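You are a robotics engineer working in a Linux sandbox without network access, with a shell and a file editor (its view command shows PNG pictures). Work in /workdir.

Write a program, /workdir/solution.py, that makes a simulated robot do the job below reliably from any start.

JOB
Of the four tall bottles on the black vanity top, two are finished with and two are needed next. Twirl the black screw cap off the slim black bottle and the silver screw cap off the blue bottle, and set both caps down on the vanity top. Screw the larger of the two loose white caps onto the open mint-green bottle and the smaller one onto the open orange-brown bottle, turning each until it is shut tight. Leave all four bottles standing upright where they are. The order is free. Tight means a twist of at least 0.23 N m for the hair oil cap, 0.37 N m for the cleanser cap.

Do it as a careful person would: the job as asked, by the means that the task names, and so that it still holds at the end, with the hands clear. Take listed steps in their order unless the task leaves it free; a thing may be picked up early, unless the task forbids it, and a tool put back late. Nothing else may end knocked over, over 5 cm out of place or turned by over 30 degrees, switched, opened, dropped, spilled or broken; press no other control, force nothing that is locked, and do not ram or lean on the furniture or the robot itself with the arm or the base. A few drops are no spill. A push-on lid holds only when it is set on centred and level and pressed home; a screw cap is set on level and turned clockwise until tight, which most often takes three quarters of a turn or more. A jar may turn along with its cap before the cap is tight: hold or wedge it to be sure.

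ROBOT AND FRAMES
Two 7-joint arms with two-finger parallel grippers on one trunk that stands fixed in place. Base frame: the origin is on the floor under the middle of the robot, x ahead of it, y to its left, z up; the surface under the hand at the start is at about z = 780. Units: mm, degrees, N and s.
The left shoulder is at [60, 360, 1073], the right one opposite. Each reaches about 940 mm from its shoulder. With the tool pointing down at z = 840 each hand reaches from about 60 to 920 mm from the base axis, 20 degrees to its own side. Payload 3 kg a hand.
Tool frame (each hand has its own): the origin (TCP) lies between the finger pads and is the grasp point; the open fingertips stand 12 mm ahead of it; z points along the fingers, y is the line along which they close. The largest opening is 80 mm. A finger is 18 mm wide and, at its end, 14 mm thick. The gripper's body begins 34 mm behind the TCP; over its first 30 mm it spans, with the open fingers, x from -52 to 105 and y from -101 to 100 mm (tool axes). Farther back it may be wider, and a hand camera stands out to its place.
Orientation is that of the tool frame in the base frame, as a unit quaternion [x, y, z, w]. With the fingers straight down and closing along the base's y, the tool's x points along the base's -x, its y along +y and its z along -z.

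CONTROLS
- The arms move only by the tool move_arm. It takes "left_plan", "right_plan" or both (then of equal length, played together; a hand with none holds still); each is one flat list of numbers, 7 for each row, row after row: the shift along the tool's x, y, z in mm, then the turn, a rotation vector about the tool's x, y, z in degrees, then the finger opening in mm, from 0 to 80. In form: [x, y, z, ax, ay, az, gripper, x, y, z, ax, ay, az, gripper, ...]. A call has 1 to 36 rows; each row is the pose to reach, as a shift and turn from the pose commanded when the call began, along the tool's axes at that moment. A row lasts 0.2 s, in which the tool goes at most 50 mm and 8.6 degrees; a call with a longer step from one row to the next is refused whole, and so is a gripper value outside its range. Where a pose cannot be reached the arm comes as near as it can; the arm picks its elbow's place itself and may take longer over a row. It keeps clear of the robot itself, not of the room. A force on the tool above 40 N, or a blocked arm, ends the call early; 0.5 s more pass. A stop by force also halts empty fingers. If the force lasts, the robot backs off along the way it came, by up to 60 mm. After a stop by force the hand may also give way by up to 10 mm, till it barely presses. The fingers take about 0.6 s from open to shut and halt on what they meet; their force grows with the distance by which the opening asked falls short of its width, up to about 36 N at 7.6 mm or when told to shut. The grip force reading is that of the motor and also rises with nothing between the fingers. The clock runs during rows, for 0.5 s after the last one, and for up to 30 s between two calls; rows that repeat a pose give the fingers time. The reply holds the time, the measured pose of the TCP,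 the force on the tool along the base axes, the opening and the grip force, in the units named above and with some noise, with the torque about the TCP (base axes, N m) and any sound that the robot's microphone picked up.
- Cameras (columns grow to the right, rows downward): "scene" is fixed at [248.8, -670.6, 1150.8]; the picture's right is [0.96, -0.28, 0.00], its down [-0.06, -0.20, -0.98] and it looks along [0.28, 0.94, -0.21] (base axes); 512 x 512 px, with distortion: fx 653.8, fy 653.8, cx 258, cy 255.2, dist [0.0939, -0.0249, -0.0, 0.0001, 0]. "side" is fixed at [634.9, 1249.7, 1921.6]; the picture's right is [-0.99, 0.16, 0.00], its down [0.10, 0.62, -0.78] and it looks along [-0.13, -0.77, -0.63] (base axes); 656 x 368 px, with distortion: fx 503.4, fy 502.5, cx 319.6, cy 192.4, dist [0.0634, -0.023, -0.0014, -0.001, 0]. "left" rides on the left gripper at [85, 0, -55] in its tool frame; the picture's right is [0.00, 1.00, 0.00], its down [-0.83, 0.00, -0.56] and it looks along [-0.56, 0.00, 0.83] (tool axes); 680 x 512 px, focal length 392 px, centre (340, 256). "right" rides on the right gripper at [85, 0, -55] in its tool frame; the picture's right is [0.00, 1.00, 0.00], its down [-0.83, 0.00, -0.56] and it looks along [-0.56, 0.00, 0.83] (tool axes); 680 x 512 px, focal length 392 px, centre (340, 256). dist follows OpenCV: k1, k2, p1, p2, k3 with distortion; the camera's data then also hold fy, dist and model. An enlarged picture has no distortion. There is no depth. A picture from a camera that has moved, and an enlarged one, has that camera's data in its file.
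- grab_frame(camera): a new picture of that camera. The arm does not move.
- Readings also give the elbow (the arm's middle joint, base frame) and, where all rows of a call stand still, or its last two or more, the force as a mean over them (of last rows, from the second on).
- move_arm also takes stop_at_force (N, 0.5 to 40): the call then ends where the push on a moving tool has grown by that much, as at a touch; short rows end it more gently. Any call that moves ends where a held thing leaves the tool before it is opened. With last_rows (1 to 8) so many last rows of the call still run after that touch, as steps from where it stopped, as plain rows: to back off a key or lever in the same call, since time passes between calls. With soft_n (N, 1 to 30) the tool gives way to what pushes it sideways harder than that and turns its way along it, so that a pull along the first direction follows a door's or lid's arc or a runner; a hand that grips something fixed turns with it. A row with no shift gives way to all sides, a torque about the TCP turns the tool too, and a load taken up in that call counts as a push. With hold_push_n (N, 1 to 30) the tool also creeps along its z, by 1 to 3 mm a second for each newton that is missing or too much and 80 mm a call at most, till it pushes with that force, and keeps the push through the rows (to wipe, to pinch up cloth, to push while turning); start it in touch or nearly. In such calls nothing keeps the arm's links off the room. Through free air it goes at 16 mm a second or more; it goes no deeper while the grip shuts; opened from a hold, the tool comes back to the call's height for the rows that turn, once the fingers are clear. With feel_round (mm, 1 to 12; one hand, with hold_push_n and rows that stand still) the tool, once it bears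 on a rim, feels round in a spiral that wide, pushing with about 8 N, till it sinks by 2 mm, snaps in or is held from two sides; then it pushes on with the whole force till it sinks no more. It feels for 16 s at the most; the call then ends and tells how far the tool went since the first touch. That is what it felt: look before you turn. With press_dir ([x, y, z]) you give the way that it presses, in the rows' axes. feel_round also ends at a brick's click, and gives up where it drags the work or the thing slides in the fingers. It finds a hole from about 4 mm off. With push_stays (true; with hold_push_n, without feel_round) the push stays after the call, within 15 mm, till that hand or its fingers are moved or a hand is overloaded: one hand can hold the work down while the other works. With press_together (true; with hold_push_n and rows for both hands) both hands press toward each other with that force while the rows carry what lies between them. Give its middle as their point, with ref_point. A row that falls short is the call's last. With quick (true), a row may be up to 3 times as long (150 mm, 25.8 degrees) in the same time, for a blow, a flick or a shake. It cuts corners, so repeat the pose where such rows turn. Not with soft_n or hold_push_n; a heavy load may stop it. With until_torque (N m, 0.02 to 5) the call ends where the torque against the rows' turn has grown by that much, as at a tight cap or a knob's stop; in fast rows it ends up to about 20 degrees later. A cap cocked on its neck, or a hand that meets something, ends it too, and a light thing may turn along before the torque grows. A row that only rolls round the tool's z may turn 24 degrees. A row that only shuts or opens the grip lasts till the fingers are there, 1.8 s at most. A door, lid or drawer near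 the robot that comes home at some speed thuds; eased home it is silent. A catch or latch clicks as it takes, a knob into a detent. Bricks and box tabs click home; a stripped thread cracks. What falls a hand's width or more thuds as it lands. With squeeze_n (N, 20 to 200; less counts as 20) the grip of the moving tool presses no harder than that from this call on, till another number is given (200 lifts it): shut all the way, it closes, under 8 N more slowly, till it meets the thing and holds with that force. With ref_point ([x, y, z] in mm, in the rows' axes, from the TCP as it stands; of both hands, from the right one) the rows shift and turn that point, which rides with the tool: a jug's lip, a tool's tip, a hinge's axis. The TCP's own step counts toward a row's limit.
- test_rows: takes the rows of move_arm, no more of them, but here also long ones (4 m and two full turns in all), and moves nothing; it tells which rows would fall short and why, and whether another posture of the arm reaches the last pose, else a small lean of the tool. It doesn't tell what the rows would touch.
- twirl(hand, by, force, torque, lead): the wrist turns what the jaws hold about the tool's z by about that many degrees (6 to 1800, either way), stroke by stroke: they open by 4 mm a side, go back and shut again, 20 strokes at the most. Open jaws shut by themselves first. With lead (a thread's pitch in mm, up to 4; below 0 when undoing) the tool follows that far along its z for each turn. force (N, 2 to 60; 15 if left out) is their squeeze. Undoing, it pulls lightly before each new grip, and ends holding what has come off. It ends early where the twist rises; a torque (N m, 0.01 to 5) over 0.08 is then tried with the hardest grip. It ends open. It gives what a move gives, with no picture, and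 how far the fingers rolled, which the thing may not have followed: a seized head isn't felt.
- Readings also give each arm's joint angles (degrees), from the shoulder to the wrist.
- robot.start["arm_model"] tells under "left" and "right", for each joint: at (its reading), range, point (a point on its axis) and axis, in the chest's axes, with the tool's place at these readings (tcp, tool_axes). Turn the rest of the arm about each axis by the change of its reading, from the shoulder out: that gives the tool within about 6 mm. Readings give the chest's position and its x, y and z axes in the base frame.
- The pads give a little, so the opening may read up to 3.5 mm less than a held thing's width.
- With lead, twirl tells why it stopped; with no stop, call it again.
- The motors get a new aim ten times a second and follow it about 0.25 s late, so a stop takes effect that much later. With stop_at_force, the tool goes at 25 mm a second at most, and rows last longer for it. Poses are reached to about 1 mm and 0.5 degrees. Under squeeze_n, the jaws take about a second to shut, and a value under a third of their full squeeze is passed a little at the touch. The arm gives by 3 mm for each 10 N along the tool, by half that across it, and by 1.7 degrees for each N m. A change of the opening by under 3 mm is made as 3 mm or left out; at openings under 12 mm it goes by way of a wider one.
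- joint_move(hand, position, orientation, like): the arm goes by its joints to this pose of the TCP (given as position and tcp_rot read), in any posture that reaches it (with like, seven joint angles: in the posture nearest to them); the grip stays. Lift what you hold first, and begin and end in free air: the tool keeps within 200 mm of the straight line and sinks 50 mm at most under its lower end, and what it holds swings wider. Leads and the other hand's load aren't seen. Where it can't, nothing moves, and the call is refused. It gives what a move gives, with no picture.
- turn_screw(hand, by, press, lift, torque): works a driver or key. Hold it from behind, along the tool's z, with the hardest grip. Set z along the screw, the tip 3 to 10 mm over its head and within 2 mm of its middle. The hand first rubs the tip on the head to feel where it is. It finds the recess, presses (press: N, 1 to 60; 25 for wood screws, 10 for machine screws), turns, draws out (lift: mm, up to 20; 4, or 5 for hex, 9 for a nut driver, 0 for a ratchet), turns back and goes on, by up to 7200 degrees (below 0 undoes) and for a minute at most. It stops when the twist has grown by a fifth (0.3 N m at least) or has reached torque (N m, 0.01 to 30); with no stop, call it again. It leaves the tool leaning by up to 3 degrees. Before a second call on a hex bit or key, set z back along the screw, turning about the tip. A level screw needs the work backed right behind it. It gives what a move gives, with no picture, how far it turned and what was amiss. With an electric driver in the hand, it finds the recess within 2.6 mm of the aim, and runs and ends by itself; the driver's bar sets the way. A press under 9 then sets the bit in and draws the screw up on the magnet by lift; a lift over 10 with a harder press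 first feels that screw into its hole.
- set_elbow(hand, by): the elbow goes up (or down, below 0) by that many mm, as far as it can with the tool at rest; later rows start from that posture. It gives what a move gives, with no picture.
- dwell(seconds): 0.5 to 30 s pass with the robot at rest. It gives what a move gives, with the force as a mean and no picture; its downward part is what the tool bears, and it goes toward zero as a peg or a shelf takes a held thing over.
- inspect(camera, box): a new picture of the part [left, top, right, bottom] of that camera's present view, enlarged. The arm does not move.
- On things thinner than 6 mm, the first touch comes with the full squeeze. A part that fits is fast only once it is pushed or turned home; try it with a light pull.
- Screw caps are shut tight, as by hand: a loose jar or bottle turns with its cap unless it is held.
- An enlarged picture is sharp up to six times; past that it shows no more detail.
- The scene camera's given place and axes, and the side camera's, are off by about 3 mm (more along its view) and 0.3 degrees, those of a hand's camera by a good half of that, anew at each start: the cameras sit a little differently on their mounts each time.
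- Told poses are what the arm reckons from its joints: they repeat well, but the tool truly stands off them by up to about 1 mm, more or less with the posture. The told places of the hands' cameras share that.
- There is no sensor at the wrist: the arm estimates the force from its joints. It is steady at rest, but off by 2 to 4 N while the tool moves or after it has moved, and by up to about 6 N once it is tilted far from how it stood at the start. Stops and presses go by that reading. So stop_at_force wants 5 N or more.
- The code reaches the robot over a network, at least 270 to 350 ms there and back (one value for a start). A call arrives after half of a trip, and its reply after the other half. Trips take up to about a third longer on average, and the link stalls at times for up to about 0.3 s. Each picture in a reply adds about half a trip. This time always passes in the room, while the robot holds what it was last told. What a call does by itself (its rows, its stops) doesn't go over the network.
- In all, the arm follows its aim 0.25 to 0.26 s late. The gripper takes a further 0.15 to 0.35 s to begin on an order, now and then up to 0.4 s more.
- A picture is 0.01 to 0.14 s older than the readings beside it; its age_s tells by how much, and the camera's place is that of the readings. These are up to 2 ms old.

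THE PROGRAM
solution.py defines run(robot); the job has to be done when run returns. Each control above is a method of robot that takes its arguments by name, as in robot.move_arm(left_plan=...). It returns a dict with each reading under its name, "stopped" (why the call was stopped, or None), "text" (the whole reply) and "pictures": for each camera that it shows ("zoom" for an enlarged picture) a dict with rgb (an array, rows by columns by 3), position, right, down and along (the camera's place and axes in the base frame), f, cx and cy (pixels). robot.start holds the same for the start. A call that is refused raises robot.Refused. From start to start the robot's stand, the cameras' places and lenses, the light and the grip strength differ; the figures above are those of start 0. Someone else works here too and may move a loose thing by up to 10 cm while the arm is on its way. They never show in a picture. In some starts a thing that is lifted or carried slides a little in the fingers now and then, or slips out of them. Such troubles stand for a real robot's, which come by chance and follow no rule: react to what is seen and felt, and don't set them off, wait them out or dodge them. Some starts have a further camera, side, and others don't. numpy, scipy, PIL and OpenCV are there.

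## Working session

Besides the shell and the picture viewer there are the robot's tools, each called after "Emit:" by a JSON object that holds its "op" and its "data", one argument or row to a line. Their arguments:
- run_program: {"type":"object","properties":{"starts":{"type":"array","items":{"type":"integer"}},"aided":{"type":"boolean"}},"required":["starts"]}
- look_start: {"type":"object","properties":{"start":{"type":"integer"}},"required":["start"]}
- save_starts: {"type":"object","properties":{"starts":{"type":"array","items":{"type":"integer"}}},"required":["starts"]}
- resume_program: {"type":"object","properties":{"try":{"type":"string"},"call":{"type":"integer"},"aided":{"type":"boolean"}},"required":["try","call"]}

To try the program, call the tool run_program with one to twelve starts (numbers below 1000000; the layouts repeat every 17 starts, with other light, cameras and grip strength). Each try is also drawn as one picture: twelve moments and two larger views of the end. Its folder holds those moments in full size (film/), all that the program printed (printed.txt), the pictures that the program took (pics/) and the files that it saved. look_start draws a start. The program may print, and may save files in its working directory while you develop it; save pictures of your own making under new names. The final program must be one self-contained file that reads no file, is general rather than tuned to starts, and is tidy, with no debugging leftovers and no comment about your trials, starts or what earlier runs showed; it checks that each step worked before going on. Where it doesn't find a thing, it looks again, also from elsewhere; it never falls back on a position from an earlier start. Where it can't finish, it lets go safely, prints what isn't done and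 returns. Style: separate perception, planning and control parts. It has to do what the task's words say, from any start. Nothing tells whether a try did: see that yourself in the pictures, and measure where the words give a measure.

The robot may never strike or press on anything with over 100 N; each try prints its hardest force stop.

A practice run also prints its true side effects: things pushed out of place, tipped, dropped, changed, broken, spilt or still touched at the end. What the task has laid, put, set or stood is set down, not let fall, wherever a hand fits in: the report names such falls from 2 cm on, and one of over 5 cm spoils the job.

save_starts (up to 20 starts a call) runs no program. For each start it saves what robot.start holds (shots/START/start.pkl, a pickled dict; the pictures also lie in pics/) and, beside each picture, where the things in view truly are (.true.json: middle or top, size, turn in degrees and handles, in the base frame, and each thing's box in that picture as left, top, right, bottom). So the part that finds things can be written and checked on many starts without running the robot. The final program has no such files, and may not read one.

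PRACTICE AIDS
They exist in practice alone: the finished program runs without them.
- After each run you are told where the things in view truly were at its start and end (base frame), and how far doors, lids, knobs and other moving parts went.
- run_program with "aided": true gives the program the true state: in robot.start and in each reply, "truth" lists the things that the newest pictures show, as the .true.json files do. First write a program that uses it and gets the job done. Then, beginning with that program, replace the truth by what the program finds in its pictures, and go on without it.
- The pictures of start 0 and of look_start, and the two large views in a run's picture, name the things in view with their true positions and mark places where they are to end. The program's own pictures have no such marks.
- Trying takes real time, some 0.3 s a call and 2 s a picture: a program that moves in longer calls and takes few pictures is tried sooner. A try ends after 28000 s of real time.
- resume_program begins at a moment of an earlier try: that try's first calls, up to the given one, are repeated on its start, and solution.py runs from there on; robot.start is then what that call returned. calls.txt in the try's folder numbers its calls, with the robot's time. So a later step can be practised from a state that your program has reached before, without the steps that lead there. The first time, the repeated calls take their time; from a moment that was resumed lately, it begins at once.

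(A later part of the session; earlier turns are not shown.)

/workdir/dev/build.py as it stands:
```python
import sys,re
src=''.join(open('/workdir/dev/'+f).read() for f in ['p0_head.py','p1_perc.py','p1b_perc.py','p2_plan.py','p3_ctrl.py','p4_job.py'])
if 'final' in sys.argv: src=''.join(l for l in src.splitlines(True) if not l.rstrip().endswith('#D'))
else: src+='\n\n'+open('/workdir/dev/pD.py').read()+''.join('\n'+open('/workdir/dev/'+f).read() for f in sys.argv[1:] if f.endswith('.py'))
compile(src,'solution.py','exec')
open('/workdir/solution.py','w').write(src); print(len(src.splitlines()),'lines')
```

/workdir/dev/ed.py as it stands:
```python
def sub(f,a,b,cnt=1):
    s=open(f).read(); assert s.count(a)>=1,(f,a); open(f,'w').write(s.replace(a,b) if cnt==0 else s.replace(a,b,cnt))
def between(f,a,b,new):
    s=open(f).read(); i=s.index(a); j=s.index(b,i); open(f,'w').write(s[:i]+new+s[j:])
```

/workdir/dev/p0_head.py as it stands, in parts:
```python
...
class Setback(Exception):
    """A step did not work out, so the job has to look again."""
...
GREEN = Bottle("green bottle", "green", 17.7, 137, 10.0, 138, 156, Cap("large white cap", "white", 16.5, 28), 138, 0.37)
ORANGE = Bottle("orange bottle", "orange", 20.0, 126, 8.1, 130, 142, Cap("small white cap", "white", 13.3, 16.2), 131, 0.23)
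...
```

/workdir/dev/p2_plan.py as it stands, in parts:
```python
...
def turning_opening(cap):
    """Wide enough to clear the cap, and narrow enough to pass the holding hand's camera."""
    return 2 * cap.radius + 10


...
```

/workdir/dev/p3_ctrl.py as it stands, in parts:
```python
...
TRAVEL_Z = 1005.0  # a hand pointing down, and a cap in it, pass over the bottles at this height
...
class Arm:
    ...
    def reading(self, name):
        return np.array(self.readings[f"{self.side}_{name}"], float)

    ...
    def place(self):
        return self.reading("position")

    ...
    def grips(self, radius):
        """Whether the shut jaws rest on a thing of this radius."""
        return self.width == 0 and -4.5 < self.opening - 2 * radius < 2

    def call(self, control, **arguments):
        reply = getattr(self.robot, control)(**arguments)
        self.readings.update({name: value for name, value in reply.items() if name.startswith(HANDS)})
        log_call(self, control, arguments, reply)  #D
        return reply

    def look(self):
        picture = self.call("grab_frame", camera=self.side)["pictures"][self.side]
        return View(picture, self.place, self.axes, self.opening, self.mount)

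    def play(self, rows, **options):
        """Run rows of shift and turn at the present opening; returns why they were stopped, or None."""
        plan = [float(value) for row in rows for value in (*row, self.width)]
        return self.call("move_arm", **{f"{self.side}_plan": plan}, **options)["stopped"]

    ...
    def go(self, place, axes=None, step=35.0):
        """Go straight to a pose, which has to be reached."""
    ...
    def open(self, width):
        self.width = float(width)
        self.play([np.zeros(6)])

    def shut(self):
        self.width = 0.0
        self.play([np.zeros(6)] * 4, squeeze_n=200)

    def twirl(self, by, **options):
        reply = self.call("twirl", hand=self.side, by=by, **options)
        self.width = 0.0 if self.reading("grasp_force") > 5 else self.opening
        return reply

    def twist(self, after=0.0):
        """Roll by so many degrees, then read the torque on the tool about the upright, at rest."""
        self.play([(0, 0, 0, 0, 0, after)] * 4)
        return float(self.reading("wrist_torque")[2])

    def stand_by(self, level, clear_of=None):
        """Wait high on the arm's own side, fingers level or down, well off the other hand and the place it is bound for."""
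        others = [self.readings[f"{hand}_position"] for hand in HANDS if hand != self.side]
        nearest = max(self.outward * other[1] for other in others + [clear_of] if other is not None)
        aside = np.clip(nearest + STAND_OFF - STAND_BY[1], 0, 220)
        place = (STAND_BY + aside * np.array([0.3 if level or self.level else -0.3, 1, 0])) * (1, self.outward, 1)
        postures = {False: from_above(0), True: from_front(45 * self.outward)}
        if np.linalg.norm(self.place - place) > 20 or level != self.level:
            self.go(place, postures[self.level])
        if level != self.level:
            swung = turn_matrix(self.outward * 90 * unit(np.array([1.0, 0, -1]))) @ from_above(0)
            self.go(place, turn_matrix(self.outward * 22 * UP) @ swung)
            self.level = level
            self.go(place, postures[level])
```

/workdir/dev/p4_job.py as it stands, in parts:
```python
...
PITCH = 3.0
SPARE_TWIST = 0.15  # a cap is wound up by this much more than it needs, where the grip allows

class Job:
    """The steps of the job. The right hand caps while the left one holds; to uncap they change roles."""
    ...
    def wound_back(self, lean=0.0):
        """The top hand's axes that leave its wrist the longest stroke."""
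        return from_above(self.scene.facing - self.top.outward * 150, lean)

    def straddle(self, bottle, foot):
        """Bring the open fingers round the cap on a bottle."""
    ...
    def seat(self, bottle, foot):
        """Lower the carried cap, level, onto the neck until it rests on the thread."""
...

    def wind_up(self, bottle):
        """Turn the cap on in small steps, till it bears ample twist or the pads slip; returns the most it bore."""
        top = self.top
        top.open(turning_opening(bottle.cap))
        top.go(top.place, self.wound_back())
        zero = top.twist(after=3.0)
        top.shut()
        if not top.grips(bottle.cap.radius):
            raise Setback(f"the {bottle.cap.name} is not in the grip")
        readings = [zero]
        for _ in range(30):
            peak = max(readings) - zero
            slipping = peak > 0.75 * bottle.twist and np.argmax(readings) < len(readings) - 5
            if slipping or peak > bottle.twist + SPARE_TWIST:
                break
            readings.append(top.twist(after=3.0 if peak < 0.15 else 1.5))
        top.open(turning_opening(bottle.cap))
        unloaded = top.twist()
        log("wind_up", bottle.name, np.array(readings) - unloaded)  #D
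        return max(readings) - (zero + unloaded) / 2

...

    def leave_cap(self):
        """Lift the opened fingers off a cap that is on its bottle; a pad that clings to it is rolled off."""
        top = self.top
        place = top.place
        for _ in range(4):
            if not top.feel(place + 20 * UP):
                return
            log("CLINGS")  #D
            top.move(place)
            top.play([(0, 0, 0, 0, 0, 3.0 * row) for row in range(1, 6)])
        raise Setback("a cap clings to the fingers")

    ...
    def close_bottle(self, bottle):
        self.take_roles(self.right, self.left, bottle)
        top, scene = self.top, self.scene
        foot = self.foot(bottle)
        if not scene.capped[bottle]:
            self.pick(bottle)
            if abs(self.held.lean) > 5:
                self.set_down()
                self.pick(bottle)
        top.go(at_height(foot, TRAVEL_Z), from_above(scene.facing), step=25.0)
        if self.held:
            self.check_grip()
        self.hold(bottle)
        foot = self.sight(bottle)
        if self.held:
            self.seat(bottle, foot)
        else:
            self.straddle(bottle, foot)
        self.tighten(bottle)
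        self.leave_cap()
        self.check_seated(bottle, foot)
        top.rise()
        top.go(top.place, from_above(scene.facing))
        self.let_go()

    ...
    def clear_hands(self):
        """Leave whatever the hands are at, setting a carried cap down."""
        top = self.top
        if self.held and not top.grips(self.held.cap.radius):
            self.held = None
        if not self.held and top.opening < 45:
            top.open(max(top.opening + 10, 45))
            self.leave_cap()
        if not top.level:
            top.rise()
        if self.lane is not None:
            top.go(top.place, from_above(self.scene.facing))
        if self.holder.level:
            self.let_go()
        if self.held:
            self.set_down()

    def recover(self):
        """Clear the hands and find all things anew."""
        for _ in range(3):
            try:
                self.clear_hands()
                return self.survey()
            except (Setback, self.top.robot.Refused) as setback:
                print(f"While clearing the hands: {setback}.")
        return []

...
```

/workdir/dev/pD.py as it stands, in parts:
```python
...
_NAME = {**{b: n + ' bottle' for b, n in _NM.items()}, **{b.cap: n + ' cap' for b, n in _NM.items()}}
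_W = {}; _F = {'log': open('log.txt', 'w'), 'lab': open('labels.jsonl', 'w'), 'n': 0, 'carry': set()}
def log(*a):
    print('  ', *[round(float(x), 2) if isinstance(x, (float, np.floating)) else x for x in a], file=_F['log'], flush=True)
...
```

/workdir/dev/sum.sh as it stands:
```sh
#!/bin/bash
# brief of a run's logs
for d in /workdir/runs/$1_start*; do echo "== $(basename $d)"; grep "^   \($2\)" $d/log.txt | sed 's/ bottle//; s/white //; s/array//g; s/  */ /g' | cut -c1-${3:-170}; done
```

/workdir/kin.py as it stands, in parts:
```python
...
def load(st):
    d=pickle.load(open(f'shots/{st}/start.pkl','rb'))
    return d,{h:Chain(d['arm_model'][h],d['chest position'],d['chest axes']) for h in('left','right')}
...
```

```bash
cd /workdir/dev; cat > e6.py <<'EOF'
from ed import *
C,J='p3_ctrl.py','p4_job.py'
sub(C,'''        reply = getattr(self.robot, control)(**arguments)
''','''        try:
            reply = getattr(self.robot, control)(**arguments)
        except self.robot.Refused as refusal:
            raise Setback(f"{control} was refused: {refusal}") from refusal
''')
between(C,'    def twist(self','    def stand_by','''    def roll(self, by):
        """Roll by a few degrees and come to rest."""
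        self.play([(0, 0, 0, 0, 0, by)] * 4)

''')
sub(J,'except (Setback, self.top.robot.Refused) as','except Setback as',0)
sub(J,'''SPARE_TWIST = 0.15 ''','''FREE_TWIST = 0.15  # under this twist a cap is still running down its thread
SPARE_TWIST = 0.15 ''')
between(J,'    def wind_up(','    def leave_cap','''    def twist_after(self, roll):
        """Roll the top hand, then read the twist between the two hands: the mean of what each of them feels."""
        self.top.roll(roll)
        log("twist", self.top.reading("wrist_torque")[2], self.holder.reading("wrist_torque")[2])  #D
        return float(self.top.reading("wrist_torque")[2] - self.holder.reading("wrist_torque")[2]) / 2

    def wind_up(self, bottle):
        """Turn the cap on in small steps, till it bears ample twist or the pads slip; returns the most it bore."""
        top = self.top
        top.open(turning_opening(bottle.cap))
        top.go(top.place, self.wound_back())
        zero = self.twist_after(3.0)
        top.shut()
        if not top.grips(bottle.cap.radius):
            raise Setback(f"the {bottle.cap.name} is not in the grip")
        readings = [zero]
        for _ in range(20):
            peak = max(readings) - zero
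            slipping = peak > FREE_TWIST and np.argmax(readings) < len(readings) - 4
            if slipping or peak > bottle.twist + SPARE_TWIST:
                break
            readings.append(self.twist_after(3.0 if peak < FREE_TWIST else 1.5))
        top.open(turning_opening(bottle.cap))
        zero = (zero + self.twist_after(0.0)) / 2
        log("wind_up", bottle.name, np.array(readings) - zero)  #D
        return max(readings) - zero

    def tighten(self, bottle, just_set_on):
        """Twirl the cap home, then wind it up until it is measured to be tight."""
        borne = 0.0 if just_set_on else self.wind_up(bottle)
        for _ in range(5):
            if borne > bottle.twist + 0.05:
                break
            if borne < FREE_TWIST:
                self.top.twirl(450, force=15, lead=PITCH, torque=bottle.twist + SPARE_TWIST)
            borne = max(borne, self.wind_up(bottle))
        if borne < bottle.twist:
            raise Setback(f"the {bottle.cap.name} bore a twist of only {borne:.2f} N m")
        print(f"The {bottle.cap.name} bore a twist of {borne:.2f} N m.")

''')
sub(J,'''        if self.held:
            self.seat(bottle, foot)
        else:
            self.straddle(bottle, foot)
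        self.tighten(bottle)
''','''        carried = self.held is not None
        (self.seat if carried else self.straddle)(bottle, foot)
        self.tighten(bottle, just_set_on=carried)
''')
sub(J,'''        if not self.held and top.opening < 45:
            top.open(max(top.opening + 10, 45))
            self.leave_cap()
''','''        if not self.held and top.width == 0:
            top.open(top.opening + 10)
        if not self.held and top.place[2] < TRAVEL_Z - 40:
            self.leave_cap()
''')
EOF
python3 e6.py; python3 build.py; python3 - <<'EOF'
import json,glob
f=sorted(glob.glob('/workdir/shots/0/pics/*true.json'))
seen=set()
for g in f:
    for t in json.load(open(g)) if isinstance(json.load(open(g)),list) else json.load(open(g))['things']:
        if t['name'] not in seen: seen.add(t['name']); print({k:v for k,v in t.items() if k!='box'})
EOF
```

```text
1301 lines
{'name': 'styling gel bottle', 'centre': [556.0, 278.0, 861.0], 'size': [31.0, 31.0, 152.0], 'yaw': -85.0, 'tilt': 0, 'foot_top_z': [785.0, 937.0]}
{'name': 'toner bottle', 'centre': [569.0, 148.0, 851.0], 'size': [37.0, 37.0, 132.0], 'yaw': -85.0, 'tilt': 0, 'foot_top_z': [785.0, 917.0]}
{'name': 'cleanser bottle', 'centre': [581.0, 19.0, 863.0], 'size': [35.0, 35.0, 156.0], 'yaw': -85.0, 'tilt': 0, 'foot_top_z': [785.0, 941.0]}
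{'name': 'hair oil bottle', 'centre': [594.0, -111.0, 856.0], 'size': [40.0, 40.0, 142.0], 'yaw': -85.0, 'tilt': 0, 'foot_top_z': [785.0, 927.0]}
{'name': 'styling gel cap', 'centre': [556.0, 278.0, 932.0], 'size': [26.0, 26.0, 25.0], 'yaw': -85.0, 'tilt': 0, 'foot_top_z': [920.0, 945.0]}
{'name': 'toner cap', 'centre': [569.0, 148.0, 914.0], 'size': [35.0, 35.0, 30.0], 'yaw': -85.0, 'tilt': 0, 'foot_top_z': [899.0, 929.0]}
{'name': 'hair oil cap', 'centre': [504.0, -120.0, 793.0], 'size': [27.0, 27.0, 16.0], 'yaw': -85.0, 'tilt': 0, 'foot_top_z': [785.0, 801.0]}
{'name': 'cleanser cap', 'centre': [492.0, 9.0, 799.0], 'size': [33.0, 33.0, 28.0], 'yaw': -85.0, 'tilt': 0, 'foot_top_z': [785.0, 813.0]}
{'name': 'potted succulent', 'centre': [805.0, -276.0, 880.0], 'size': [135.0, 141.0, 177.0], 'yaw': -85.0, 'tilt': 0, 'foot_top_z': [792.0, 969.0]}
{'name': 'glass plate', 'centre': [612.0, 82.0, 782.0], 'size': [606.0, 318.0, 5.0], 'yaw': -83.0, 'tilt': 0, 'foot_top_z': [780.0, 785.0]}
{'name': 'cherry lip oil cap', 'centre': [834.0, -129.0, 848.0], 'size': [13.0, 13.0, 24.0], 'yaw': -85.0, 'tilt': 0, 'foot_top_z': [836.0, 860.0]}
{'name': 'coral lip oil cap', 'centre': [849.0, -110.0, 861.0], 'size': [13.0, 13.0, 24.0], 'yaw': -85.0, 'tilt': 0, 'foot_top_z': [849.0, 873.0]}
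{'name': 'lemon lip oil cap', 'centre': [839.0, -169.0, 847.0], 'size': [13.0, 13.0, 24.0], 'yaw': -85.0, 'tilt': 0, 'foot_top_z': [835.0, 859.0]}
{'name': 'buffing brush', 'centre': [754.0, 501.0, 1224.0], 'size': [26.0, 26.0, 174.0], 'yaw': -85.0, 'tilt': 5, 'foot_top_z': [1136.0, 1312.0]}
{'name': 'powder brush', 'centre': [782.0, 472.0, 1232.0], 'size': [34.0, 34.0, 199.0], 'yaw': -84.0, 'tilt': 21, 'foot_top_z': [1133.0, 1331.0]}
{'name': 'cherry lip oil bottle', 'centre': [834.0, -129.0, 825.0], 'size': [18.0, 18.0, 55.0], 'yaw': -85.0, 'tilt': 0, 'foot_top_z': [798.0, 853.0]}
```

Emit:
{"op": "run_program", "data": {
  "starts": [11,12,13,14,15,16]
}}

```text
start 11: the program ran to its end; ended at 510 s after 231 calls; force stops 0; side effects: none; picture: runs/021_start11/film.png
truly, at the start (base frame, mm): styling gel bottle middle [594.0, 182.0, 861.0], turned -89.0 degrees; toner bottle middle [595.0, 52.0, 851.0], turned -89.0 degrees; cleanser bottle middle [597.0, -78.0, 863.0], turned -89.0 degrees; hair oil bottle middle [599.0, -208.0, 856.0], turned -89.0 degrees; styling gel cap middle [594.0, 182.0, 932.0], turned -89.0 degrees; toner cap middle [595.0, 52.0, 914.0], turned -89.0 degrees; buffing brush middle [809.0, 388.0, 1224.0], turned -89.0 degrees; liner brush middle [809.0, 425.0, 1223.0], turned -89.0 degrees; hair oil cap middle [509.0, -210.0, 793.0], turned -89.0 degrees; brush holder middle [846.0, 391.0, 1183.0], turned -89.0 degrees; brow pencil cap middle [836.0, 419.0, 1063.0], turned -89.0 degrees; trinket box lid middle [846.0, 377.0, 1029.0], turned to -0.0 degrees (shut 0.0, open 95.0); cleanser cap middle [507.0, -80.0, 799.0], turned -89.0 degrees; trinket box middle [846.0, 377.0, 996.0], turned -89.0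 degrees; serum cap middle [811.0, 355.0, 906.0], turned -89.0 degrees; brow pencil middle [836.0, 449.0, 1021.0], turned -89.0 degrees
truly, at the end (base frame, mm): styling gel bottle middle [594.0, 182.0, 861.0], turned -89.0 degrees; toner bottle middle [595.0, 51.0, 851.0], turned -88.0 degrees; cleanser bottle middle [597.0, -78.0, 863.0], turned -89.0 degrees; hair oil bottle middle [599.0, -208.0, 856.0], turned -89.0 degrees; hair oil cap middle [599.0, -208.0, 924.0], turned 166.0 degrees; buffing brush middle [809.0, 388.0, 1224.0], turned -89.0 degrees; cleanser cap middle [597.0, -78.0, 937.0], turned 166.0 degrees; liner brush middle [809.0, 425.0, 1223.0], turned -89.0 degrees; brush holder middle [846.0, 391.0, 1183.0], turned -89.0 degrees; brow pencil cap middle [836.0, 419.0, 1063.0], turned -89.0 degrees; powder brush middle [834.0, 357.0, 1232.0], turned -89.0 degrees; trinket box lid middle [846.0, 377.0, 1029.0], turned to -0.0 degrees (shut 0.0, open 95.0); lip gloss cap middle [854.0, 427.0, 1069.0], turned -89.0 degrees; blush brush middle [858.0, 378.0, 1228.0], turned -89.0 degrees; styling gel cap middle [508.0, 180.0, 797.0], turned -121.0 degrees; trinket box middle [846.0, 377.0, 996.0], turned -89.0 degrees
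truly, parts that move: trinket box lid turns from 0 (shut) to 95 (open) degrees: -0 at the start, -0 to -0 on the way, -0 at the end; claw clip jaw turns from 0 (shut) to 38 (open) degrees: -0 at the start, -0 to -0 on the way, -0 at the end; mirror power key slides from 0 (shut) to 2 (open) mm: -0 at the start, -0 to -0 on the way, -0 at the end; mirror dimmer key slides from 0 (shut) to 2 (open) mm: -0 at the start, -0 to -0 on the way, -0 at the end; mirror colour key slides from 0 (shut) to 2 (open) mm: -0 at the start, -0 to -0 on the way, -0 at the end; wide vanity drawer slides from 0 (shut) to 281 (open) mm: 24 at the start, 24 to 24 on the way, 24 at the end; end vanity drawer slides from 0 (shut) to 281 (open) mm: 0 at the start, 0 to 0 on the way, 0 at the end; contour palette lid turns from 0 (shut) to 130 (open) degrees: -0 at the start, -0 to -0 on the way, -0 at the end
The large white cap bore a twist of 0.60 N m.
The small white cap bore a twist of 0.42 N m.
Done: two bottles uncapped, two shut tight.

start 12: the program ran to its end; ended at 536 s after 242 calls; force stops 0; side effects: none; picture: runs/021_start12/film.png
truly, at the start (base frame, mm): styling gel bottle middle [610.0, 173.0, 861.0], turned -88.0 degrees; toner bottle middle [614.0, 43.0, 851.0], turned -88.0 degrees; cleanser bottle middle [617.0, -87.0, 863.0], turned -88.0 degrees; hair oil bottle middle [621.0, -217.0, 856.0], turned -88.0 degrees; styling gel cap middle [610.0, 173.0, 932.0], turned -88.0 degrees; toner cap middle [614.0, 43.0, 914.0], turned -88.0 degrees; potted succulent middle [821.0, -395.0, 880.0], turned -88.0 degrees; rose hair clip middle [844.0, -547.0, 1163.0], turned -131.0 degrees; hair oil cap middle [531.0, -221.0, 793.0], turned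 -88.0 degrees; buffing brush middle [822.0, 383.0, 1224.0], turned -88.0 degrees; lily hair clip middle [816.0, -586.0, 1095.0], turned -131.0 degrees; mini claw clip middle [881.0, -518.0, 1118.0], turned -131.0 degrees; lily hair clip middle [918.0, -470.0, 1105.0], turned -131.0 degrees; mini claw clip middle [851.0, -554.0, 1088.0], turned -131.0 degrees; rose hair clip middle [873.0, -512.0, 1259.0], turned -131.0 degrees; trinket box lid middle [859.0, 372.0, 1029.0], turned to -0.0 degrees (shut 0.0, open 95.0)
truly, at the end (base frame, mm): styling gel bottle middle [609.0, 173.0, 861.0], turned -88.0 degrees; toner bottle middle [613.0, 44.0, 851.0], turned -88.0 degrees; cleanser bottle middle [616.0, -88.0, 863.0], turned -89.0 degrees; hair oil bottle middle [621.0, -217.0, 856.0], turned -88.0 degrees; hair oil cap middle [621.0, -217.0, 924.0], turned 159.0 degrees; cleanser cap middle [616.0, -88.0, 937.0], turned 163.0 degrees; buffing brush middle [822.0, 383.0, 1224.0], turned -88.0 degrees; liner brush middle [821.0, 420.0, 1223.0], turned -88.0 degrees; brow pencil cap middle [848.0, 414.0, 1063.0], turned -88.0 degrees; brush holder middle [858.0, 386.0, 1183.0], turned -88.0 degrees; powder brush middle [847.0, 352.0, 1232.0], turned -88.0 degrees; trinket box lid middle [859.0, 372.0, 1029.0], turned to -0.0 degrees (shut 0.0, open 95.0); eyeshadow brush middle [845.0, 424.0, 1238.0], turned -88.0 degrees; styling gel cap middle [520.0, 169.0, 797.0], turned -128.0 degrees; lip gloss cap middle [866.0, 423.0, 1069.0], turned -88.0 degrees; blush brush middle [871.0, 373.0, 1228.0], turned -88.0 degrees
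truly, parts that move: trinket box lid turns from 0 (shut) to 95 (open) degrees: -0 at the start, -0 to -0 on the way, -0 at the end; claw clip jaw turns from 0 (shut) to 38 (open) degrees: -0 at the start, -0 to -0 on the way, -0 at the end; mirror power key slides from 0 (shut) to 2 (open) mm: -0 at the start, -0 to -0 on the way, -0 at the end; mirror dimmer key slides from 0 (shut) to 2 (open) mm: -0 at the start, -0 to -0 on the way, -0 at the end; mirror colour key slides from 0 (shut) to 2 (open) mm: -0 at the start, -0 to -0 on the way, -0 at the end; wide vanity drawer slides from 0 (shut) to 281 (open) mm: 24 at the start, 24 to 24 on the way, 24 at the end; contour palette lid turns from 0 (shut) to 130 (open) degrees: -0 at the start, -0 to -0 on the way, -0 at the end; end vanity drawer slides from 0 (shut) to 281 (open) mm: 0 at the start, 0 to 0 on the way, 0 at the end
The large white cap bore a twist of 0.56 N m.
The small white cap bore a twist of 0.30 N m.
Done: two bottles uncapped, two shut tight.

start 13: the program ran to its end; ended at 489 s after 221 calls; force stops 0; side effects: none; picture: runs/021_start13/film.png
truly, at the start (base frame, mm): styling gel bottle middle [590.0, 227.0, 861.0], turned -88.0 degrees; toner bottle middle [595.0, 97.0, 851.0], turned -88.0 degrees; cleanser bottle middle [599.0, -33.0, 863.0], turned -88.0 degrees; hair oil bottle middle [603.0, -163.0, 856.0], turned -88.0 degrees; styling gel cap middle [590.0, 227.0, 932.0], turned -88.0 degrees; toner cap middle [595.0, 97.0, 914.0], turned -88.0 degrees; potted succulent middle [804.0, -341.0, 880.0], turned -88.0 degrees; hair oil cap middle [514.0, -167.0, 793.0], turned -88.0 degrees; cherry lip oil cap middle [842.0, -196.0, 848.0],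 turned -88.0 degrees; coral lip oil cap middle [858.0, -178.0, 861.0], turned -88.0 degrees; lemon lip oil cap middle [845.0, -237.0, 847.0], turned -88.0 degrees; cleanser cap middle [509.0, -37.0, 799.0], turned -88.0 degrees; cherry lip oil bottle middle [842.0, -196.0, 825.0], turned -88.0 degrees; lemon lip oil bottle middle [845.0, -237.0, 825.0], turned -88.0 degrees; coral lip oil bottle middle [858.0, -178.0, 832.0], turned -88.0 degrees; glass plate middle [634.0, 28.0, 782.0], turned -86.0 degrees
truly, at the end (base frame, mm): styling gel bottle middle [590.0, 227.0, 861.0], turned -88.0 degrees; toner bottle middle [595.0, 97.0, 851.0], turned -88.0 degrees; cleanser bottle middle [599.0, -33.0, 863.0], turned -87.0 degrees; hair oil bottle middle [604.0, -163.0, 856.0], turned -88.0 degrees; hair oil cap middle [604.0, -163.0, 924.0], turned 159.0 degrees; styling gel cap middle [503.0, 224.0, 797.0], turned -127.0 degrees; cleanser cap middle [599.0, -33.0, 937.0], turned 172.0 degrees; trinket box middle [839.0, 427.0, 996.0], turned -88.0 degrees; lily hair clip middle [823.0, -508.0, 1042.0], turned -131.0 degrees; dahlia hair clip middle [452.0, -466.0, 796.0], turned -131.0 degrees; serum cap middle [804.0, 405.0, 906.0], turned -88.0 degrees; potted succulent middle [804.0, -341.0, 880.0], turned -88.0 degrees; mini claw clip middle [810.0, -524.0, 998.0], turned -131.0 degrees; claw clip jaw middle [859.0, -464.0, 1020.0], turned to -0.0 degrees (shut 0.0, open 38.0); setting spray cap middle [466.0, -642.0, 909.0], turned -131.0 degrees; black perfume bottle middle [791.0, 605.0, 1177.0], turned -88.0 degrees
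truly, parts that move: wide vanity drawer slides from 0 (shut) to 281 (open) mm: 24 at the start, 24 to 24 on the way, 24 at the end; sectioning clip jaw turns from 0 (shut) to 13 (open) degrees: -0 at the start, -0 to -0 on the way, -0 at the end; mirror dimmer key slides from 0 (shut) to 2 (open) mm: -0 at the start, -0 to -0 on the way, -0 at the end; mirror power key slides from 0 (shut) to 2 (open) mm: -0 at the start, -0 to -0 on the way, -0 at the end; mirror colour key slides from 0 (shut) to 2 (open) mm: -0 at the start, -0 to -0 on the way, -0 at the end; contour palette lid turns from 0 (shut) to 130 (open) degrees: -0 at the start, -0 to -0 on the way, -0 at the end; end vanity drawer slides from 0 (shut) to 281 (open) mm: 0 at the start, 0 to 0 on the way, 0 at the end; blush palette lid turns from 0 (shut) to 130 (open) degrees: -0 at the start, -0 to -0 on the way, -0 at the end
The large white cap bore a twist of 0.55 N m.
The small white cap bore a twist of 0.39 N m.
Not done: the black bottle is not uncapped.

start 14: the program ran to its end; ended at 725 s after 358 calls; force stops 0; side effects: none; picture: runs/021_start14/film.png
truly, at the start (base frame, mm): styling gel bottle middle [586.0, 263.0, 861.0], turned -85.0 degrees; toner bottle middle [598.0, 134.0, 851.0], turned -85.0 degrees; cleanser bottle middle [610.0, 5.0, 863.0], turned -85.0 degrees; hair oil bottle middle [622.0, -125.0, 856.0], turned -85.0 degrees; styling gel cap middle [586.0, 263.0, 932.0], turned -85.0 degrees; buffing brush middle [784.0, 486.0, 1224.0], turned -85.0 degrees; powder brush middle [811.0, 458.0, 1232.0], turned -85.0 degrees; toner cap middle [598.0, 134.0, 914.0], turned -85.0 degrees; liner brush middle [780.0, 524.0, 1223.0], turned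 -85.0 degrees; potted succulent middle [834.0, -290.0, 880.0], turned -85.0 degrees; brush holder middle [820.0, 493.0, 1183.0], turned -85.0 degrees; lily hair clip middle [840.0, -481.0, 1095.0], turned -128.0 degrees; rose hair clip middle [867.0, -440.0, 1163.0], turned -128.0 degrees; blush brush middle [833.0, 480.0, 1228.0], turned -85.0 degrees; trinket box lid middle [821.0, 479.0, 1029.0], turned to -0.0 degrees (shut 0.0, open 95.0); lily hair clip middle [862.0, -456.0, 1042.0], turned -128.0 degrees
truly, at the end (base frame, mm): styling gel bottle middle [586.0, 264.0, 861.0], turned -85.0 degrees; toner bottle middle [598.0, 135.0, 851.0], turned -84.0 degrees; cleanser bottle middle [613.0, 5.0, 863.0], turned -86.0 degrees; hair oil bottle middle [622.0, -124.0, 856.0], turned -85.0 degrees; hair oil cap middle [622.0, -124.0, 924.0], turned 164.0 degrees; buffing brush middle [784.0, 486.0, 1224.0], turned -85.0 degrees; styling gel cap middle [498.0, 256.0, 797.0], turned -149.0 degrees; liner brush middle [780.0, 524.0, 1223.0], turned -85.0 degrees; powder brush middle [811.0, 458.0, 1232.0], turned -85.0 degrees; dahlia hair clip middle [790.0, -538.0, 1074.0], turned -128.0 degrees; brush holder middle [820.0, 493.0, 1183.0], turned -85.0 degrees; dahlia hair clip middle [490.0, -437.0, 796.0], turned -128.0 degrees; lily hair clip middle [771.0, -569.0, 1193.0], turned -128.0 degrees; lily hair clip middle [840.0, -481.0, 1095.0], turned -128.0 degrees; claw clip jaw middle [750.0, -601.0, 1139.0], turned to -0.0 degrees (shut 0.0, open 38.0); rose hair clip middle [867.0, -440.0, 1163.0], turned -128.0 degrees
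truly, parts that move: trinket box lid turns from 0 (shut) to 95 (open) degrees: -0 at the start, -0 to -0 on the way, -0 at the end; claw clip jaw turns from 0 (shut) to 38 (open) degrees: -0 at the start, -0 to -0 on the way, -0 at the end; mirror power key slides from 0 (shut) to 2 (open) mm: -0 at the start, -0 to -0 on the way, -0 at the end; mirror dimmer key slides from 0 (shut) to 2 (open) mm: -0 at the start, -0 to -0 on the way, -0 at the end; mirror colour key slides from 0 (shut) to 2 (open) mm: -0 at the start, -0 to -0 on the way, -0 at the end; wide vanity drawer slides from 0 (shut) to 281 (open) mm: 24 at the start, 24 to 24 on the way, 24 at the end; contour palette lid turns from 0 (shut) to 130 (open) degrees: -0 at the start, -0 to -0 on the way, -0 at the end; end vanity drawer slides from 0 (shut) to 281 (open) mm: 0 at the start, 0 to 0 on the way, 0 at the end
Looking again: the large white cap bore a twist of only 0.30 N m.
The large white cap bore a twist of 0.54 N m.
The small white cap bore a twist of 0.30 N m.
Not done: the black bottle is not uncapped.

start 15: the program ran to its end; ended at 508 s after 219 calls; force stops 0; side effects: none; picture: runs/021_start15/film.png
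truly, at the start (base frame, mm): styling gel bottle middle [597.0, 245.0, 861.0], turned -86.0 degrees; toner bottle middle [605.0, 115.0, 851.0], turned -86.0 degrees; cleanser bottle middle [614.0, -15.0, 863.0], turned -86.0 degrees; hair oil bottle middle [622.0, -145.0, 856.0], turned -86.0 degrees; styling gel cap middle [597.0, 245.0, 932.0], turned -86.0 degrees; toner cap middle [605.0, 115.0, 914.0], turned -86.0 degrees; trinket box lid middle [838.0, 453.0, 1029.0], turned to -0.0 degrees (shut 0.0, open 95.0); trinket box middle [838.0, 453.0, 996.0], turned -86.0 degrees; serum cap middle [805.0, 429.0, 906.0], turned -86.0 degrees; cuticle oil cap middle [838.0, 329.0, 864.0], turned -86.0 degrees; potted succulent middle [829.0, -316.0, 880.0], turned -86.0 degrees; rose hair clip middle [857.0, -466.0, 1163.0], turned -129.0 degrees; lily hair clip middle [928.0, -387.0, 1105.0], turned -129.0 degrees; cuticle oil bottle middle [838.0, 329.0, 834.0], turned -86.0 degrees; hair oil cap middle [532.0, -152.0, 793.0], turned -86.0 degrees; night cream cap middle [806.0, 479.0, 891.0], turned -86.0 degrees
truly, at the end (base frame, mm): styling gel bottle middle [597.0, 244.0, 861.0], turned -86.0 degrees; toner bottle middle [605.0, 116.0, 851.0], turned -87.0 degrees; cleanser bottle middle [614.0, -15.0, 863.0], turned -87.0 degrees; hair oil bottle middle [622.0, -144.0, 856.0], turned -86.0 degrees; hair oil cap middle [622.0, -144.0, 924.0], turned 145.0 degrees; styling gel cap middle [509.0, 237.0, 797.0], turned -116.0 degrees; dahlia hair clip middle [778.0, -563.0, 1074.0], turned -129.0 degrees; dahlia hair clip middle [481.0, -453.0, 796.0], turned -129.0 degrees; lily hair clip middle [758.0, -592.0, 1193.0], turned -129.0 degrees; mini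 claw clip middle [816.0, -530.0, 1177.0], turned -129.0 degrees; trinket box middle [838.0, 453.0, 996.0], turned -86.0 degrees; cleanser cap middle [614.0, -15.0, 937.0], turned 161.0 degrees; claw clip jaw middle [736.0, -624.0, 1139.0], turned to -0.0 degrees (shut 0.0, open 38.0); claw clip middle [726.0, -628.0, 1120.0], turned -129.0 degrees; setting spray cap middle [500.0, -627.0, 909.0], turned -129.0 degrees; claw clip middle [771.0, -571.0, 1241.0], turned -129.0 degrees
truly, parts that move: trinket box lid turns from 0 (shut) to 95 (open) degrees: -0 at the start, -0 to -0 on the way, -0 at the end; mirror power key slides from 0 (shut) to 2 (open) mm: -0 at the start, -0 to -0 on the way, -0 at the end; mirror dimmer key slides from 0 (shut) to 2 (open) mm: -0 at the start, -0 to -0 on the way, -0 at the end; mirror colour key slides from 0 (shut) to 2 (open) mm: -0 at the start, -0 to -0 on the way, -0 at the end; wide vanity drawer slides from 0 (shut) to 281 (open) mm: 24 at the start, 24 to 24 on the way, 24 at the end; contour palette lid turns from 0 (shut) to 130 (open) degrees: -0 at the start, -0 to -0 on the way, -0 at the end; end vanity drawer slides from 0 (shut) to 281 (open) mm: 0 at the start, 0 to 0 on the way, 0 at the end; lash case lid turns from 0 (shut) to 100 (open) degrees: -0 at the start, -0 to -0 on the way, -0 at the end
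The large white cap bore a twist of 0.62 N m.
The small white cap bore a twist of 0.40 N m.
Done: two bottles uncapped, two shut tight.

start 16: the program ran to its end; ended at 501 s after 226 calls; force stops 0; side effects: none; picture: runs/021_start16/film.png
truly, at the start (base frame, mm): styling gel bottle middle [647.0, 172.0, 861.0], turned -94.0 degrees; toner bottle middle [639.0, 42.0, 851.0], turned -94.0 degrees; cleanser bottle middle [631.0, -87.0, 863.0], turned -94.0 degrees; hair oil bottle middle [623.0, -217.0, 856.0], turned -94.0 degrees; styling gel cap middle [647.0, 172.0, 932.0], turned -94.0 degrees; hair oil cap middle [533.0, -213.0, 793.0], turned -94.0 degrees; toner cap middle [639.0, 42.0, 914.0], turned -94.0 degrees; cleanser cap middle [541.0, -83.0, 799.0], turned -94.0 degrees; potted succulent middle [806.0, -413.0, 880.0], turned -94.0 degrees; dahlia hair clip middle [443.0, -505.0, 796.0], turned -137.0 degrees; end vanity drawer middle [599.0, -241.0, 682.0], slid to 0.0 (shut 0.0, open 281.0); glass plate middle [672.0, -30.0, 782.0], turned -92.0 degrees; cherry lip oil cap middle [857.0, -273.0, 848.0], turned -94.0 degrees; lemon lip oil cap middle [856.0, -314.0, 847.0], turned -94.0 degrees; coral lip oil cap middle [875.0, -257.0, 861.0], turned -94.0 degrees; cherry lip oil bottle middle [857.0, -273.0, 825.0], turned -94.0 degrees
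truly, at the end (base frame, mm): styling gel bottle middle [647.0, 172.0, 861.0], turned -94.0 degrees; toner bottle middle [639.0, 42.0, 851.0], turned -93.0 degrees; cleanser bottle middle [632.0, -87.0, 863.0], turned -95.0 degrees; hair oil bottle middle [623.0, -217.0, 856.0], turned -94.0 degrees; hair oil cap middle [623.0, -217.0, 924.0], turned 147.0 degrees; cleanser cap middle [632.0, -87.0, 937.0], turned 153.0 degrees; styling gel cap middle [562.0, 179.0, 797.0], turned -124.0 degrees; buffing brush middle [878.0, 361.0, 1224.0], turned -94.0 degrees; rose hair clip middle [815.0, -566.0, 1163.0], turned -137.0 degrees; liner brush middle [880.0, 399.0, 1223.0], turned -94.0 degrees; lily hair clip middle [782.0, -603.0, 1095.0], turned -137.0 degrees; potted succulent middle [806.0, -413.0, 880.0], turned -94.0 degrees; dahlia hair clip middle [443.0, -505.0, 796.0], turned -137.0 degrees; dahlia hair clip middle [723.0, -652.0, 1074.0], turned -137.0 degrees; lily hair clip middle [808.0, -582.0, 1042.0], turned -137.0 degrees; mini claw clip middle [820.0, -574.0, 1088.0], turned -137.0 degrees
truly, parts that move: end vanity drawer slides from 0 (shut) to 281 (open) mm: 0 at the start, 0 to 0 on the way, 0 at the end; claw clip jaw turns from 0 (shut) to 38 (open) degrees: -0 at the start, -0 to -0 on the way, -0 at the end; mirror power key slides from 0 (shut) to 2 (open) mm: -0 at the start, -0 to -0 on the way, -0 at the end; mirror dimmer key slides from 0 (shut) to 2 (open) mm: -0 at the start, -0 to -0 on the way, -0 at the end; mirror colour key slides from 0 (shut) to 2 (open) mm: -0 at the start, -0 to -0 on the way, -0 at the end; wide vanity drawer slides from 0 (shut) to 281 (open) mm: 24 at the start, 24 to 24 on the way, 24 at the end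; contour palette lid turns from 0 (shut) to 130 (open) degrees: -0 at the start, -0 to -0 on the way, -0 at the end; trinket box lid turns from 0 (shut) to 95 (open) degrees: -0 at the start, -0 to -0 on the way, -0 at the end
The large white cap bore a twist of 0.65 N m.
The small white cap bore a twist of 0.43 N m.
Done: two bottles uncapped, two shut tight.
```

```bash
cd /workdir; dev/sum.sh 021 'wind_up\|is_capped black\|CLINGS\|SETBACK\|fingers rolled' 150; grep -h "'shut', 'hold'" runs/021_start*/log.txt | awk 'NR%4==1' | cut -c1-120; ls runs/021_start13/pics | tail -4
```

```text
== 021_start11
 fingers rolled: 248.0 | strokes: 6 | stopped: the twist at the wrist rose to the torque asked for
 wind_up green [0.08 0.32 0.44 0.47 0.54 0.55 0.52 0.6 ]
 fingers rolled: 316.0 | strokes: 4 | stopped: the twist at the wrist rose to the torque asked for
 wind_up orange [0.04 0.29 0.38 0.41 0.41 0.36 0.39 0.42]
 fingers rolled: -410.0 | strokes: 3 | stopped: it has come off its thread and is still held
 fingers rolled: -400.0 | strokes: 3 | stopped: it has come off its thread and is still held
 is_capped black 0.04 0.57
== 021_start12
 fingers rolled: 450.0 | strokes: 4
 wind_up green [-0.02 0.24 0.22 0.27 0.17 0.2 0.27 0.41 0.5 0.56]
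 fingers rolled: 270.0 | strokes: 4 | stopped: the twist at the wrist rose to the torque asked for
 wind_up orange [0.02 0.26 0.23 0.17 0.17 0.18]
 wind_up orange [-0.02 0.3 0.24 0.15 0.22 0.21]
 fingers rolled: -410.0 | strokes: 3 | stopped: it has come off its thread and is still held
 fingers rolled: -400.0 | strokes: 3 | stopped: it has come off its thread and is still held
 is_capped black 0.12 0.69
== 021_start13
 fingers rolled: 312.0 | strokes: 5 | stopped: the twist at the wrist rose to the torque asked for
 wind_up green [0. 0.39 0.48 0.55]
 fingers rolled: 270.0 | strokes: 4 | stopped: the twist at the wrist rose to the torque asked for
 wind_up orange [-0.03 0.39]
 fingers rolled: -410.0 | strokes: 3 | stopped: it has come off its thread and is still held
 fingers rolled: -410.0 | strokes: 3 | stopped: it has come off its thread and is still held
 is_capped black 0.13 0.07
== 021_start14
 fingers rolled: 410.0 | strokes: 5 | stopped: the twist at the wrist rose to the torque asked for
 wind_up green [-0.03 0.28 0.27 0.21 0.22 0.21]
 wind_up green [0.06 0.25 0.24 0.23 0.19 0.14]
 wind_up green [-0.02 0.3 0.3 0.22 0.18 0.17]
 wind_up green [0.04 0.3 0.26 0.23 0.27 0.18]
 wind_up green [0.01 0.24 0.17 0.19 0.23 0.15]
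 SETBACK the large cap bore a twist of only 0.30 N m
 is_capped black 0.61 -0.03
 wind_up green [0.02 0.28 0.26 0.24 0.26 0.15]
 wind_up green [-0.02 0.22 0.25 0.25 0.27 0.25 0.23 0.26 0.34 0.46 0.54]
 fingers rolled: 306.0 | strokes: 4 | stopped: it turns too hard, or the strokes slip, at about 0.36 N m
 wind_up orange [0.01 0.25 0.18 0.16 0.17 0.16]
 wind_up orange [-0.02 0.18 0.12 0.13 0.16 0.14]
 wind_up orange [-0.01 0.3 0.26 0.23 0.21 0.17]
 fingers rolled: -410.0 | strokes: 3 | stopped: it has come off its thread and is still held
 fingers rolled: -400.0 | strokes: 3 | stopped: it has come off its thread and is still held
 is_capped black 0.27 0.24
== 021_start15
 fingers rolled: 275.0 | strokes: 4 | stopped: the twist at the wrist rose to the torque asked for
 wind_up green [0.07 0.62]
 fingers rolled: 268.0 | strokes: 5 | stopped: the twist at the wrist rose to the torque asked for
 wind_up orange [0. 0.4]
 fingers rolled: -410.0 | strokes: 3 | stopped: it has come off its thread and is still held
 fingers rolled: -410.0 | strokes: 3 | stopped: it has come off its thread and is still held
 is_capped black 0.22 0.4
== 021_start16
 fingers rolled: 274.0 | strokes: 5 | stopped: the twist at the wrist rose to the torque asked for
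 wind_up green [0.01 0.65]
 fingers rolled: 259.0 | strokes: 5 | stopped: the twist at the wrist rose to the torque asked for
 wind_up orange [0.04 0.39 0.34 0.39 0.36 0.43]
 fingers rolled: -420.0 | strokes: 3 | stopped: it has come off its thread and is still held
 fingers rolled: -410.0 | strokes: 3 | stopped: it has come off its thread and is still held
 is_capped black 0.18 0.56
# 56 ['shut', 'hold'] move_arm left {'squeeze_n': 200}  [596.8 -77.9 860.5] o 32.7 34.1 F [-2. -2. -2.] Tz 0.16 q [ 112.
# 56 ['shut', 'hold'] move_arm left {'squeeze_n': 200}  [618.5 -86.5 860.2] o 32.8 28.8 F [-3. -4. -4.] Tz 0.18 q [ 107.
# 56 ['shut', 'hold'] move_arm left {'squeeze_n': 200}  [599.5 -33.2 860.5] o 33.0 35.3 F [ 2. -6.  4.] Tz 0.77 q [ 118.
# 56 ['shut', 'hold'] move_arm left {'squeeze_n': 200}  [611.4   5.6 860.4] o 33.5 25.0 F [ 0. -4. -3.] Tz 0.34 q [ 120.
# 324 ['shut', 'hold'] move_arm right {'squeeze_n': 200}  [600.  135.4 845.4] o 35.3 25.3 F [-1.  3. -4.] Tz -0.25 q [ 1
# 185 ['shut', 'hold'] move_arm right {'squeeze_n': 200}  [606.3 114.8 846.1] o 34.3 41.8 F [ 2. -1. -0.] Tz 0.01 q [ 10
# 192 ['shut', 'hold'] move_arm right {'squeeze_n': 200}  [640.6  41.8 846.4] o 35.0 39.6 F [-0.  1.  1.] Tz -0.56 q [ 1
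252_left.json
252_left.png
253_right.json
253_right.png
```

```bash
cd /workdir/dev; grep twirl ../runs/021_start14/calls.txt; grep -n "twirl\|seat " ../runs/021_start14/log.txt | cut -c1-200 | head -4; cat > x4.py <<'EOF'
def run(robot):
    job = Job(robot); top, hol = job.right, job.left
    top.width = 0; hol.width = 0; job.scene.facing = 5
    b = GREEN if top.opening > 30 else ORANGE
    def ang():
        top.look(); return int(round((_W[_NAME[b.cap]]['yaw'] - _W[_NAME[b]]['yaw']) % 360)), int(_W[_NAME[b]]['yaw'])
    print('seated', ang())
    print(top.twirl(210, force=15, lead=3, torque=0.5)['stopped'], ang())
    top.open(turning_opening(b.cap)); top.go(top.place, job.wound_back())
    z = job.twist_after(3); top.shut(); out = []
    for i in range(70):
        t = job.twist_after(1.5 if i > 4 else 4) - z
        out.append('%d/%d:%d(%.1f)' % (*ang(), round(100 * t), top.opening))
    print(' '.join(out)); top.open(45); print(job.twist_after(0) - z, ang())
EOF
python3 build.py x4.py
```

```text
64 149.8 s twirl
226 445.3 s twirl
297 592.9 s twirl
332 677.3 s twirl
96:   seat large white cap -0.23 [ 0.02 -0.   25.6 ] 14.9 [1.2 0.  1.6]
97:# 64 ['twirl', 'tighten'] twirl right {'by': 450, 'force': 15, 'lead': 3.0, 'torque': 0.52} the twist at the wrist rose to the torque asked for [613.    4.7 949.3] o 50.2 0.1 F [ 0. -0.  1.] Tz 0.0
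364:   seat small white cap -0.11 [ 0.52 -0.   14.6 ] 8.1 [ 0.  -0.8  2.4]
365:# 226 ['twirl', 'tighten'] twirl right {'by': 450, 'force': 15, 'lead': 3.0, 'torque': 0.38} it turns too hard, or the strokes slip, at about 0.36 N m [ 622.6 -123.5  930.8] o 41.5 0.1 F [ 1. -0. 
1316 lines
```

Emit:
{"op": "resume_program", "data": {
  "try": "021_start14",
  "call": 63,
  "aided": true
}}

```text
start 14: the program ran to its end; ended at 283 s after 151 calls; force stops 0; side effects: cleanser is still touched; picture: runs/022_start14/film.png
truly, at the start (base frame, mm): styling gel bottle middle [586.0, 263.0, 861.0], turned -85.0 degrees; toner bottle middle [598.0, 134.0, 851.0], turned -85.0 degrees; cleanser bottle middle [610.0, 5.0, 863.0], turned -85.0 degrees; hair oil bottle middle [622.0, -125.0, 856.0], turned -85.0 degrees; styling gel cap middle [586.0, 263.0, 932.0], turned -85.0 degrees; buffing brush middle [784.0, 486.0, 1224.0], turned -85.0 degrees; powder brush middle [811.0, 458.0, 1232.0], turned -85.0 degrees; toner cap middle [598.0, 134.0, 914.0], turned -85.0 degrees; liner brush middle [780.0, 524.0, 1223.0], turned -85.0 degrees; potted succulent middle [834.0, -290.0, 880.0], turned -85.0 degrees; brush holder middle [820.0, 493.0, 1183.0], turned -85.0 degrees; lily hair clip middle [840.0, -481.0, 1095.0], turned -128.0 degrees; rose hair clip middle [867.0, -440.0, 1163.0], turned -128.0 degrees; blush brush middle [833.0, 480.0, 1228.0], turned -85.0 degrees; trinket box lid middle [821.0, 479.0, 1029.0], turned to -0.0 degrees (shut 0.0, open 95.0); lily hair clip middle [862.0, -456.0, 1042.0], turned -128.0 degrees
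truly, at the end (base frame, mm): styling gel bottle middle [586.0, 263.0, 861.0], turned -85.0 degrees; toner bottle middle [598.0, 134.0, 851.0], turned -85.0 degrees; cleanser bottle middle [610.0, 5.0, 863.0], turned -87.0 degrees; hair oil bottle middle [622.0, -125.0, 856.0], turned -85.0 degrees; cleanser cap middle [611.0, 5.0, 937.0], turned 163.0 degrees; glass plate middle [641.0, 68.0, 782.0], turned -83.0 degrees; toner cap middle [598.0, 134.0, 914.0], turned -85.0 degrees; hair oil cap middle [533.0, -134.0, 793.0], turned -85.0 degrees; end vanity drawer middle [603.0, -152.0, 682.0], slid to 0.0 (shut 0.0, open 281.0); mirror dimmer key middle [834.0, 53.0, 789.0], slid to -0.0 (shut 0.0, open 2.0); mirror power key middle [830.0, 89.0, 789.0], slid to -0.0 (shut 0.0, open 2.0); mirror colour key middle [827.0, 125.0, 789.0], slid to -0.0 (shut 0.0, open 2.0); styling gel cap middle [586.0, 263.0, 932.0], turned -85.0 degrees; contour palette lid middle [490.0, 138.0, 662.0], turned to -0.0 degrees (shut 0.0, open 130.0); wide vanity drawer middle [542.0, 212.0, 682.0], slid to 24.0 (shut 0.0, open 281.0); cherry lip oil cap middle [862.0, -144.0, 848.0], turned -85.0 degrees
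truly, parts that move: trinket box lid turns from 0 (shut) to 95 (open) degrees: -0 at the start, -0 to -0 on the way, -0 at the end; claw clip jaw turns from 0 (shut) to 38 (open) degrees: -0 at the start, -0 to -0 on the way, -0 at the end; mirror power key slides from 0 (shut) to 2 (open) mm: -0 at the start, -0 to -0 on the way, -0 at the end; mirror dimmer key slides from 0 (shut) to 2 (open) mm: -0 at the start, -0 to -0 on the way, -0 at the end; mirror colour key slides from 0 (shut) to 2 (open) mm: -0 at the start, -0 to -0 on the way, -0 at the end; wide vanity drawer slides from 0 (shut) to 281 (open) mm: 24 at the start, 24 to 24 on the way, 24 at the end; contour palette lid turns from 0 (shut) to 130 (open) degrees: -0 at the start, -0 to -0 on the way, -0 at the end; end vanity drawer slides from 0 (shut) to 281 (open) mm: 0 at the start, 0 to 0 on the way, 0 at the end
seated (150, -84)
None (300, -84)
296/-84:-1(32.2) 292/-84:5(32.2) 288/-84:-1(32.2) 284/-84:0(32.2) 280/-84:3(32.2) 278/-84:-1(32.2) 277/-84:-1(32.2) 275/-84:-4(32.2) 274/-84:-7(32.2) 273/-84:-5(32.2) 271/-84:-5(32.2) 270/-84:1(32.2) 268/-84:1(32.2) 266/-84:6(32.2) 266/-85:8(32.2) 265/-85:8(32.2) 263/-85:13(32.2) 262/-85:16(32.2) 260/-85:24(32.2) 259/-85:30(32.2) 258/-85:34(32.2) 256/-85:39(32.2) 255/-85:44(32.2) 254/-85:33(32.2) 254/-85:40(32.2) 254/-85:31(32.2) 254/-85:32(32.2) 254/-85:25(32.2) 254/-85:27(31.9) 254/-85:19(31.9) 254/-85:22(31.9) 254/-85:32(31.9) 254/-86:40(31.9) 254/-86:45(31.9) 253/-86:48(31.9) 252/-86:40(31.9) 251/-86:52(31.9) 250/-86:55(32.2) 250/-86:50(32.2) 250/-86:38(32.2) 251/-86:30(32.2) 251/-87:32(32.2) 251/-87:32(32.2) 251/-87:26(32.2) 251/-87:18(32.2) 251/-87:9(32.2) 251/-87:5(32.2) 251/-87:20(32.2) 251/-87:21(32.2) 251/-87:20(32.2) 251/-87:24(31.9) 251/-87:25(31.9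) 250/-87:40(31.9) 251/-88:51(31.9) 250/-88:46(31.9) 250/-88:52(31.9) 250/-88:43(32.2) 250/-87:31(32.2) 251/-88:32(32.2) 250/-87:29(32.2) 250/-87:25(32.2) 250/-87:30(32.2) 250/-88:43(32.2) 250/-88:43(32.2) 251/-88:32(32.2) 250/-87:29(32.2) 251/-88:25(32.2) 250/-87:26(31.9) 251/-88:26(31.9) 251/-88:36(31.9)
-0.08499999999999998 (250, -87)
```

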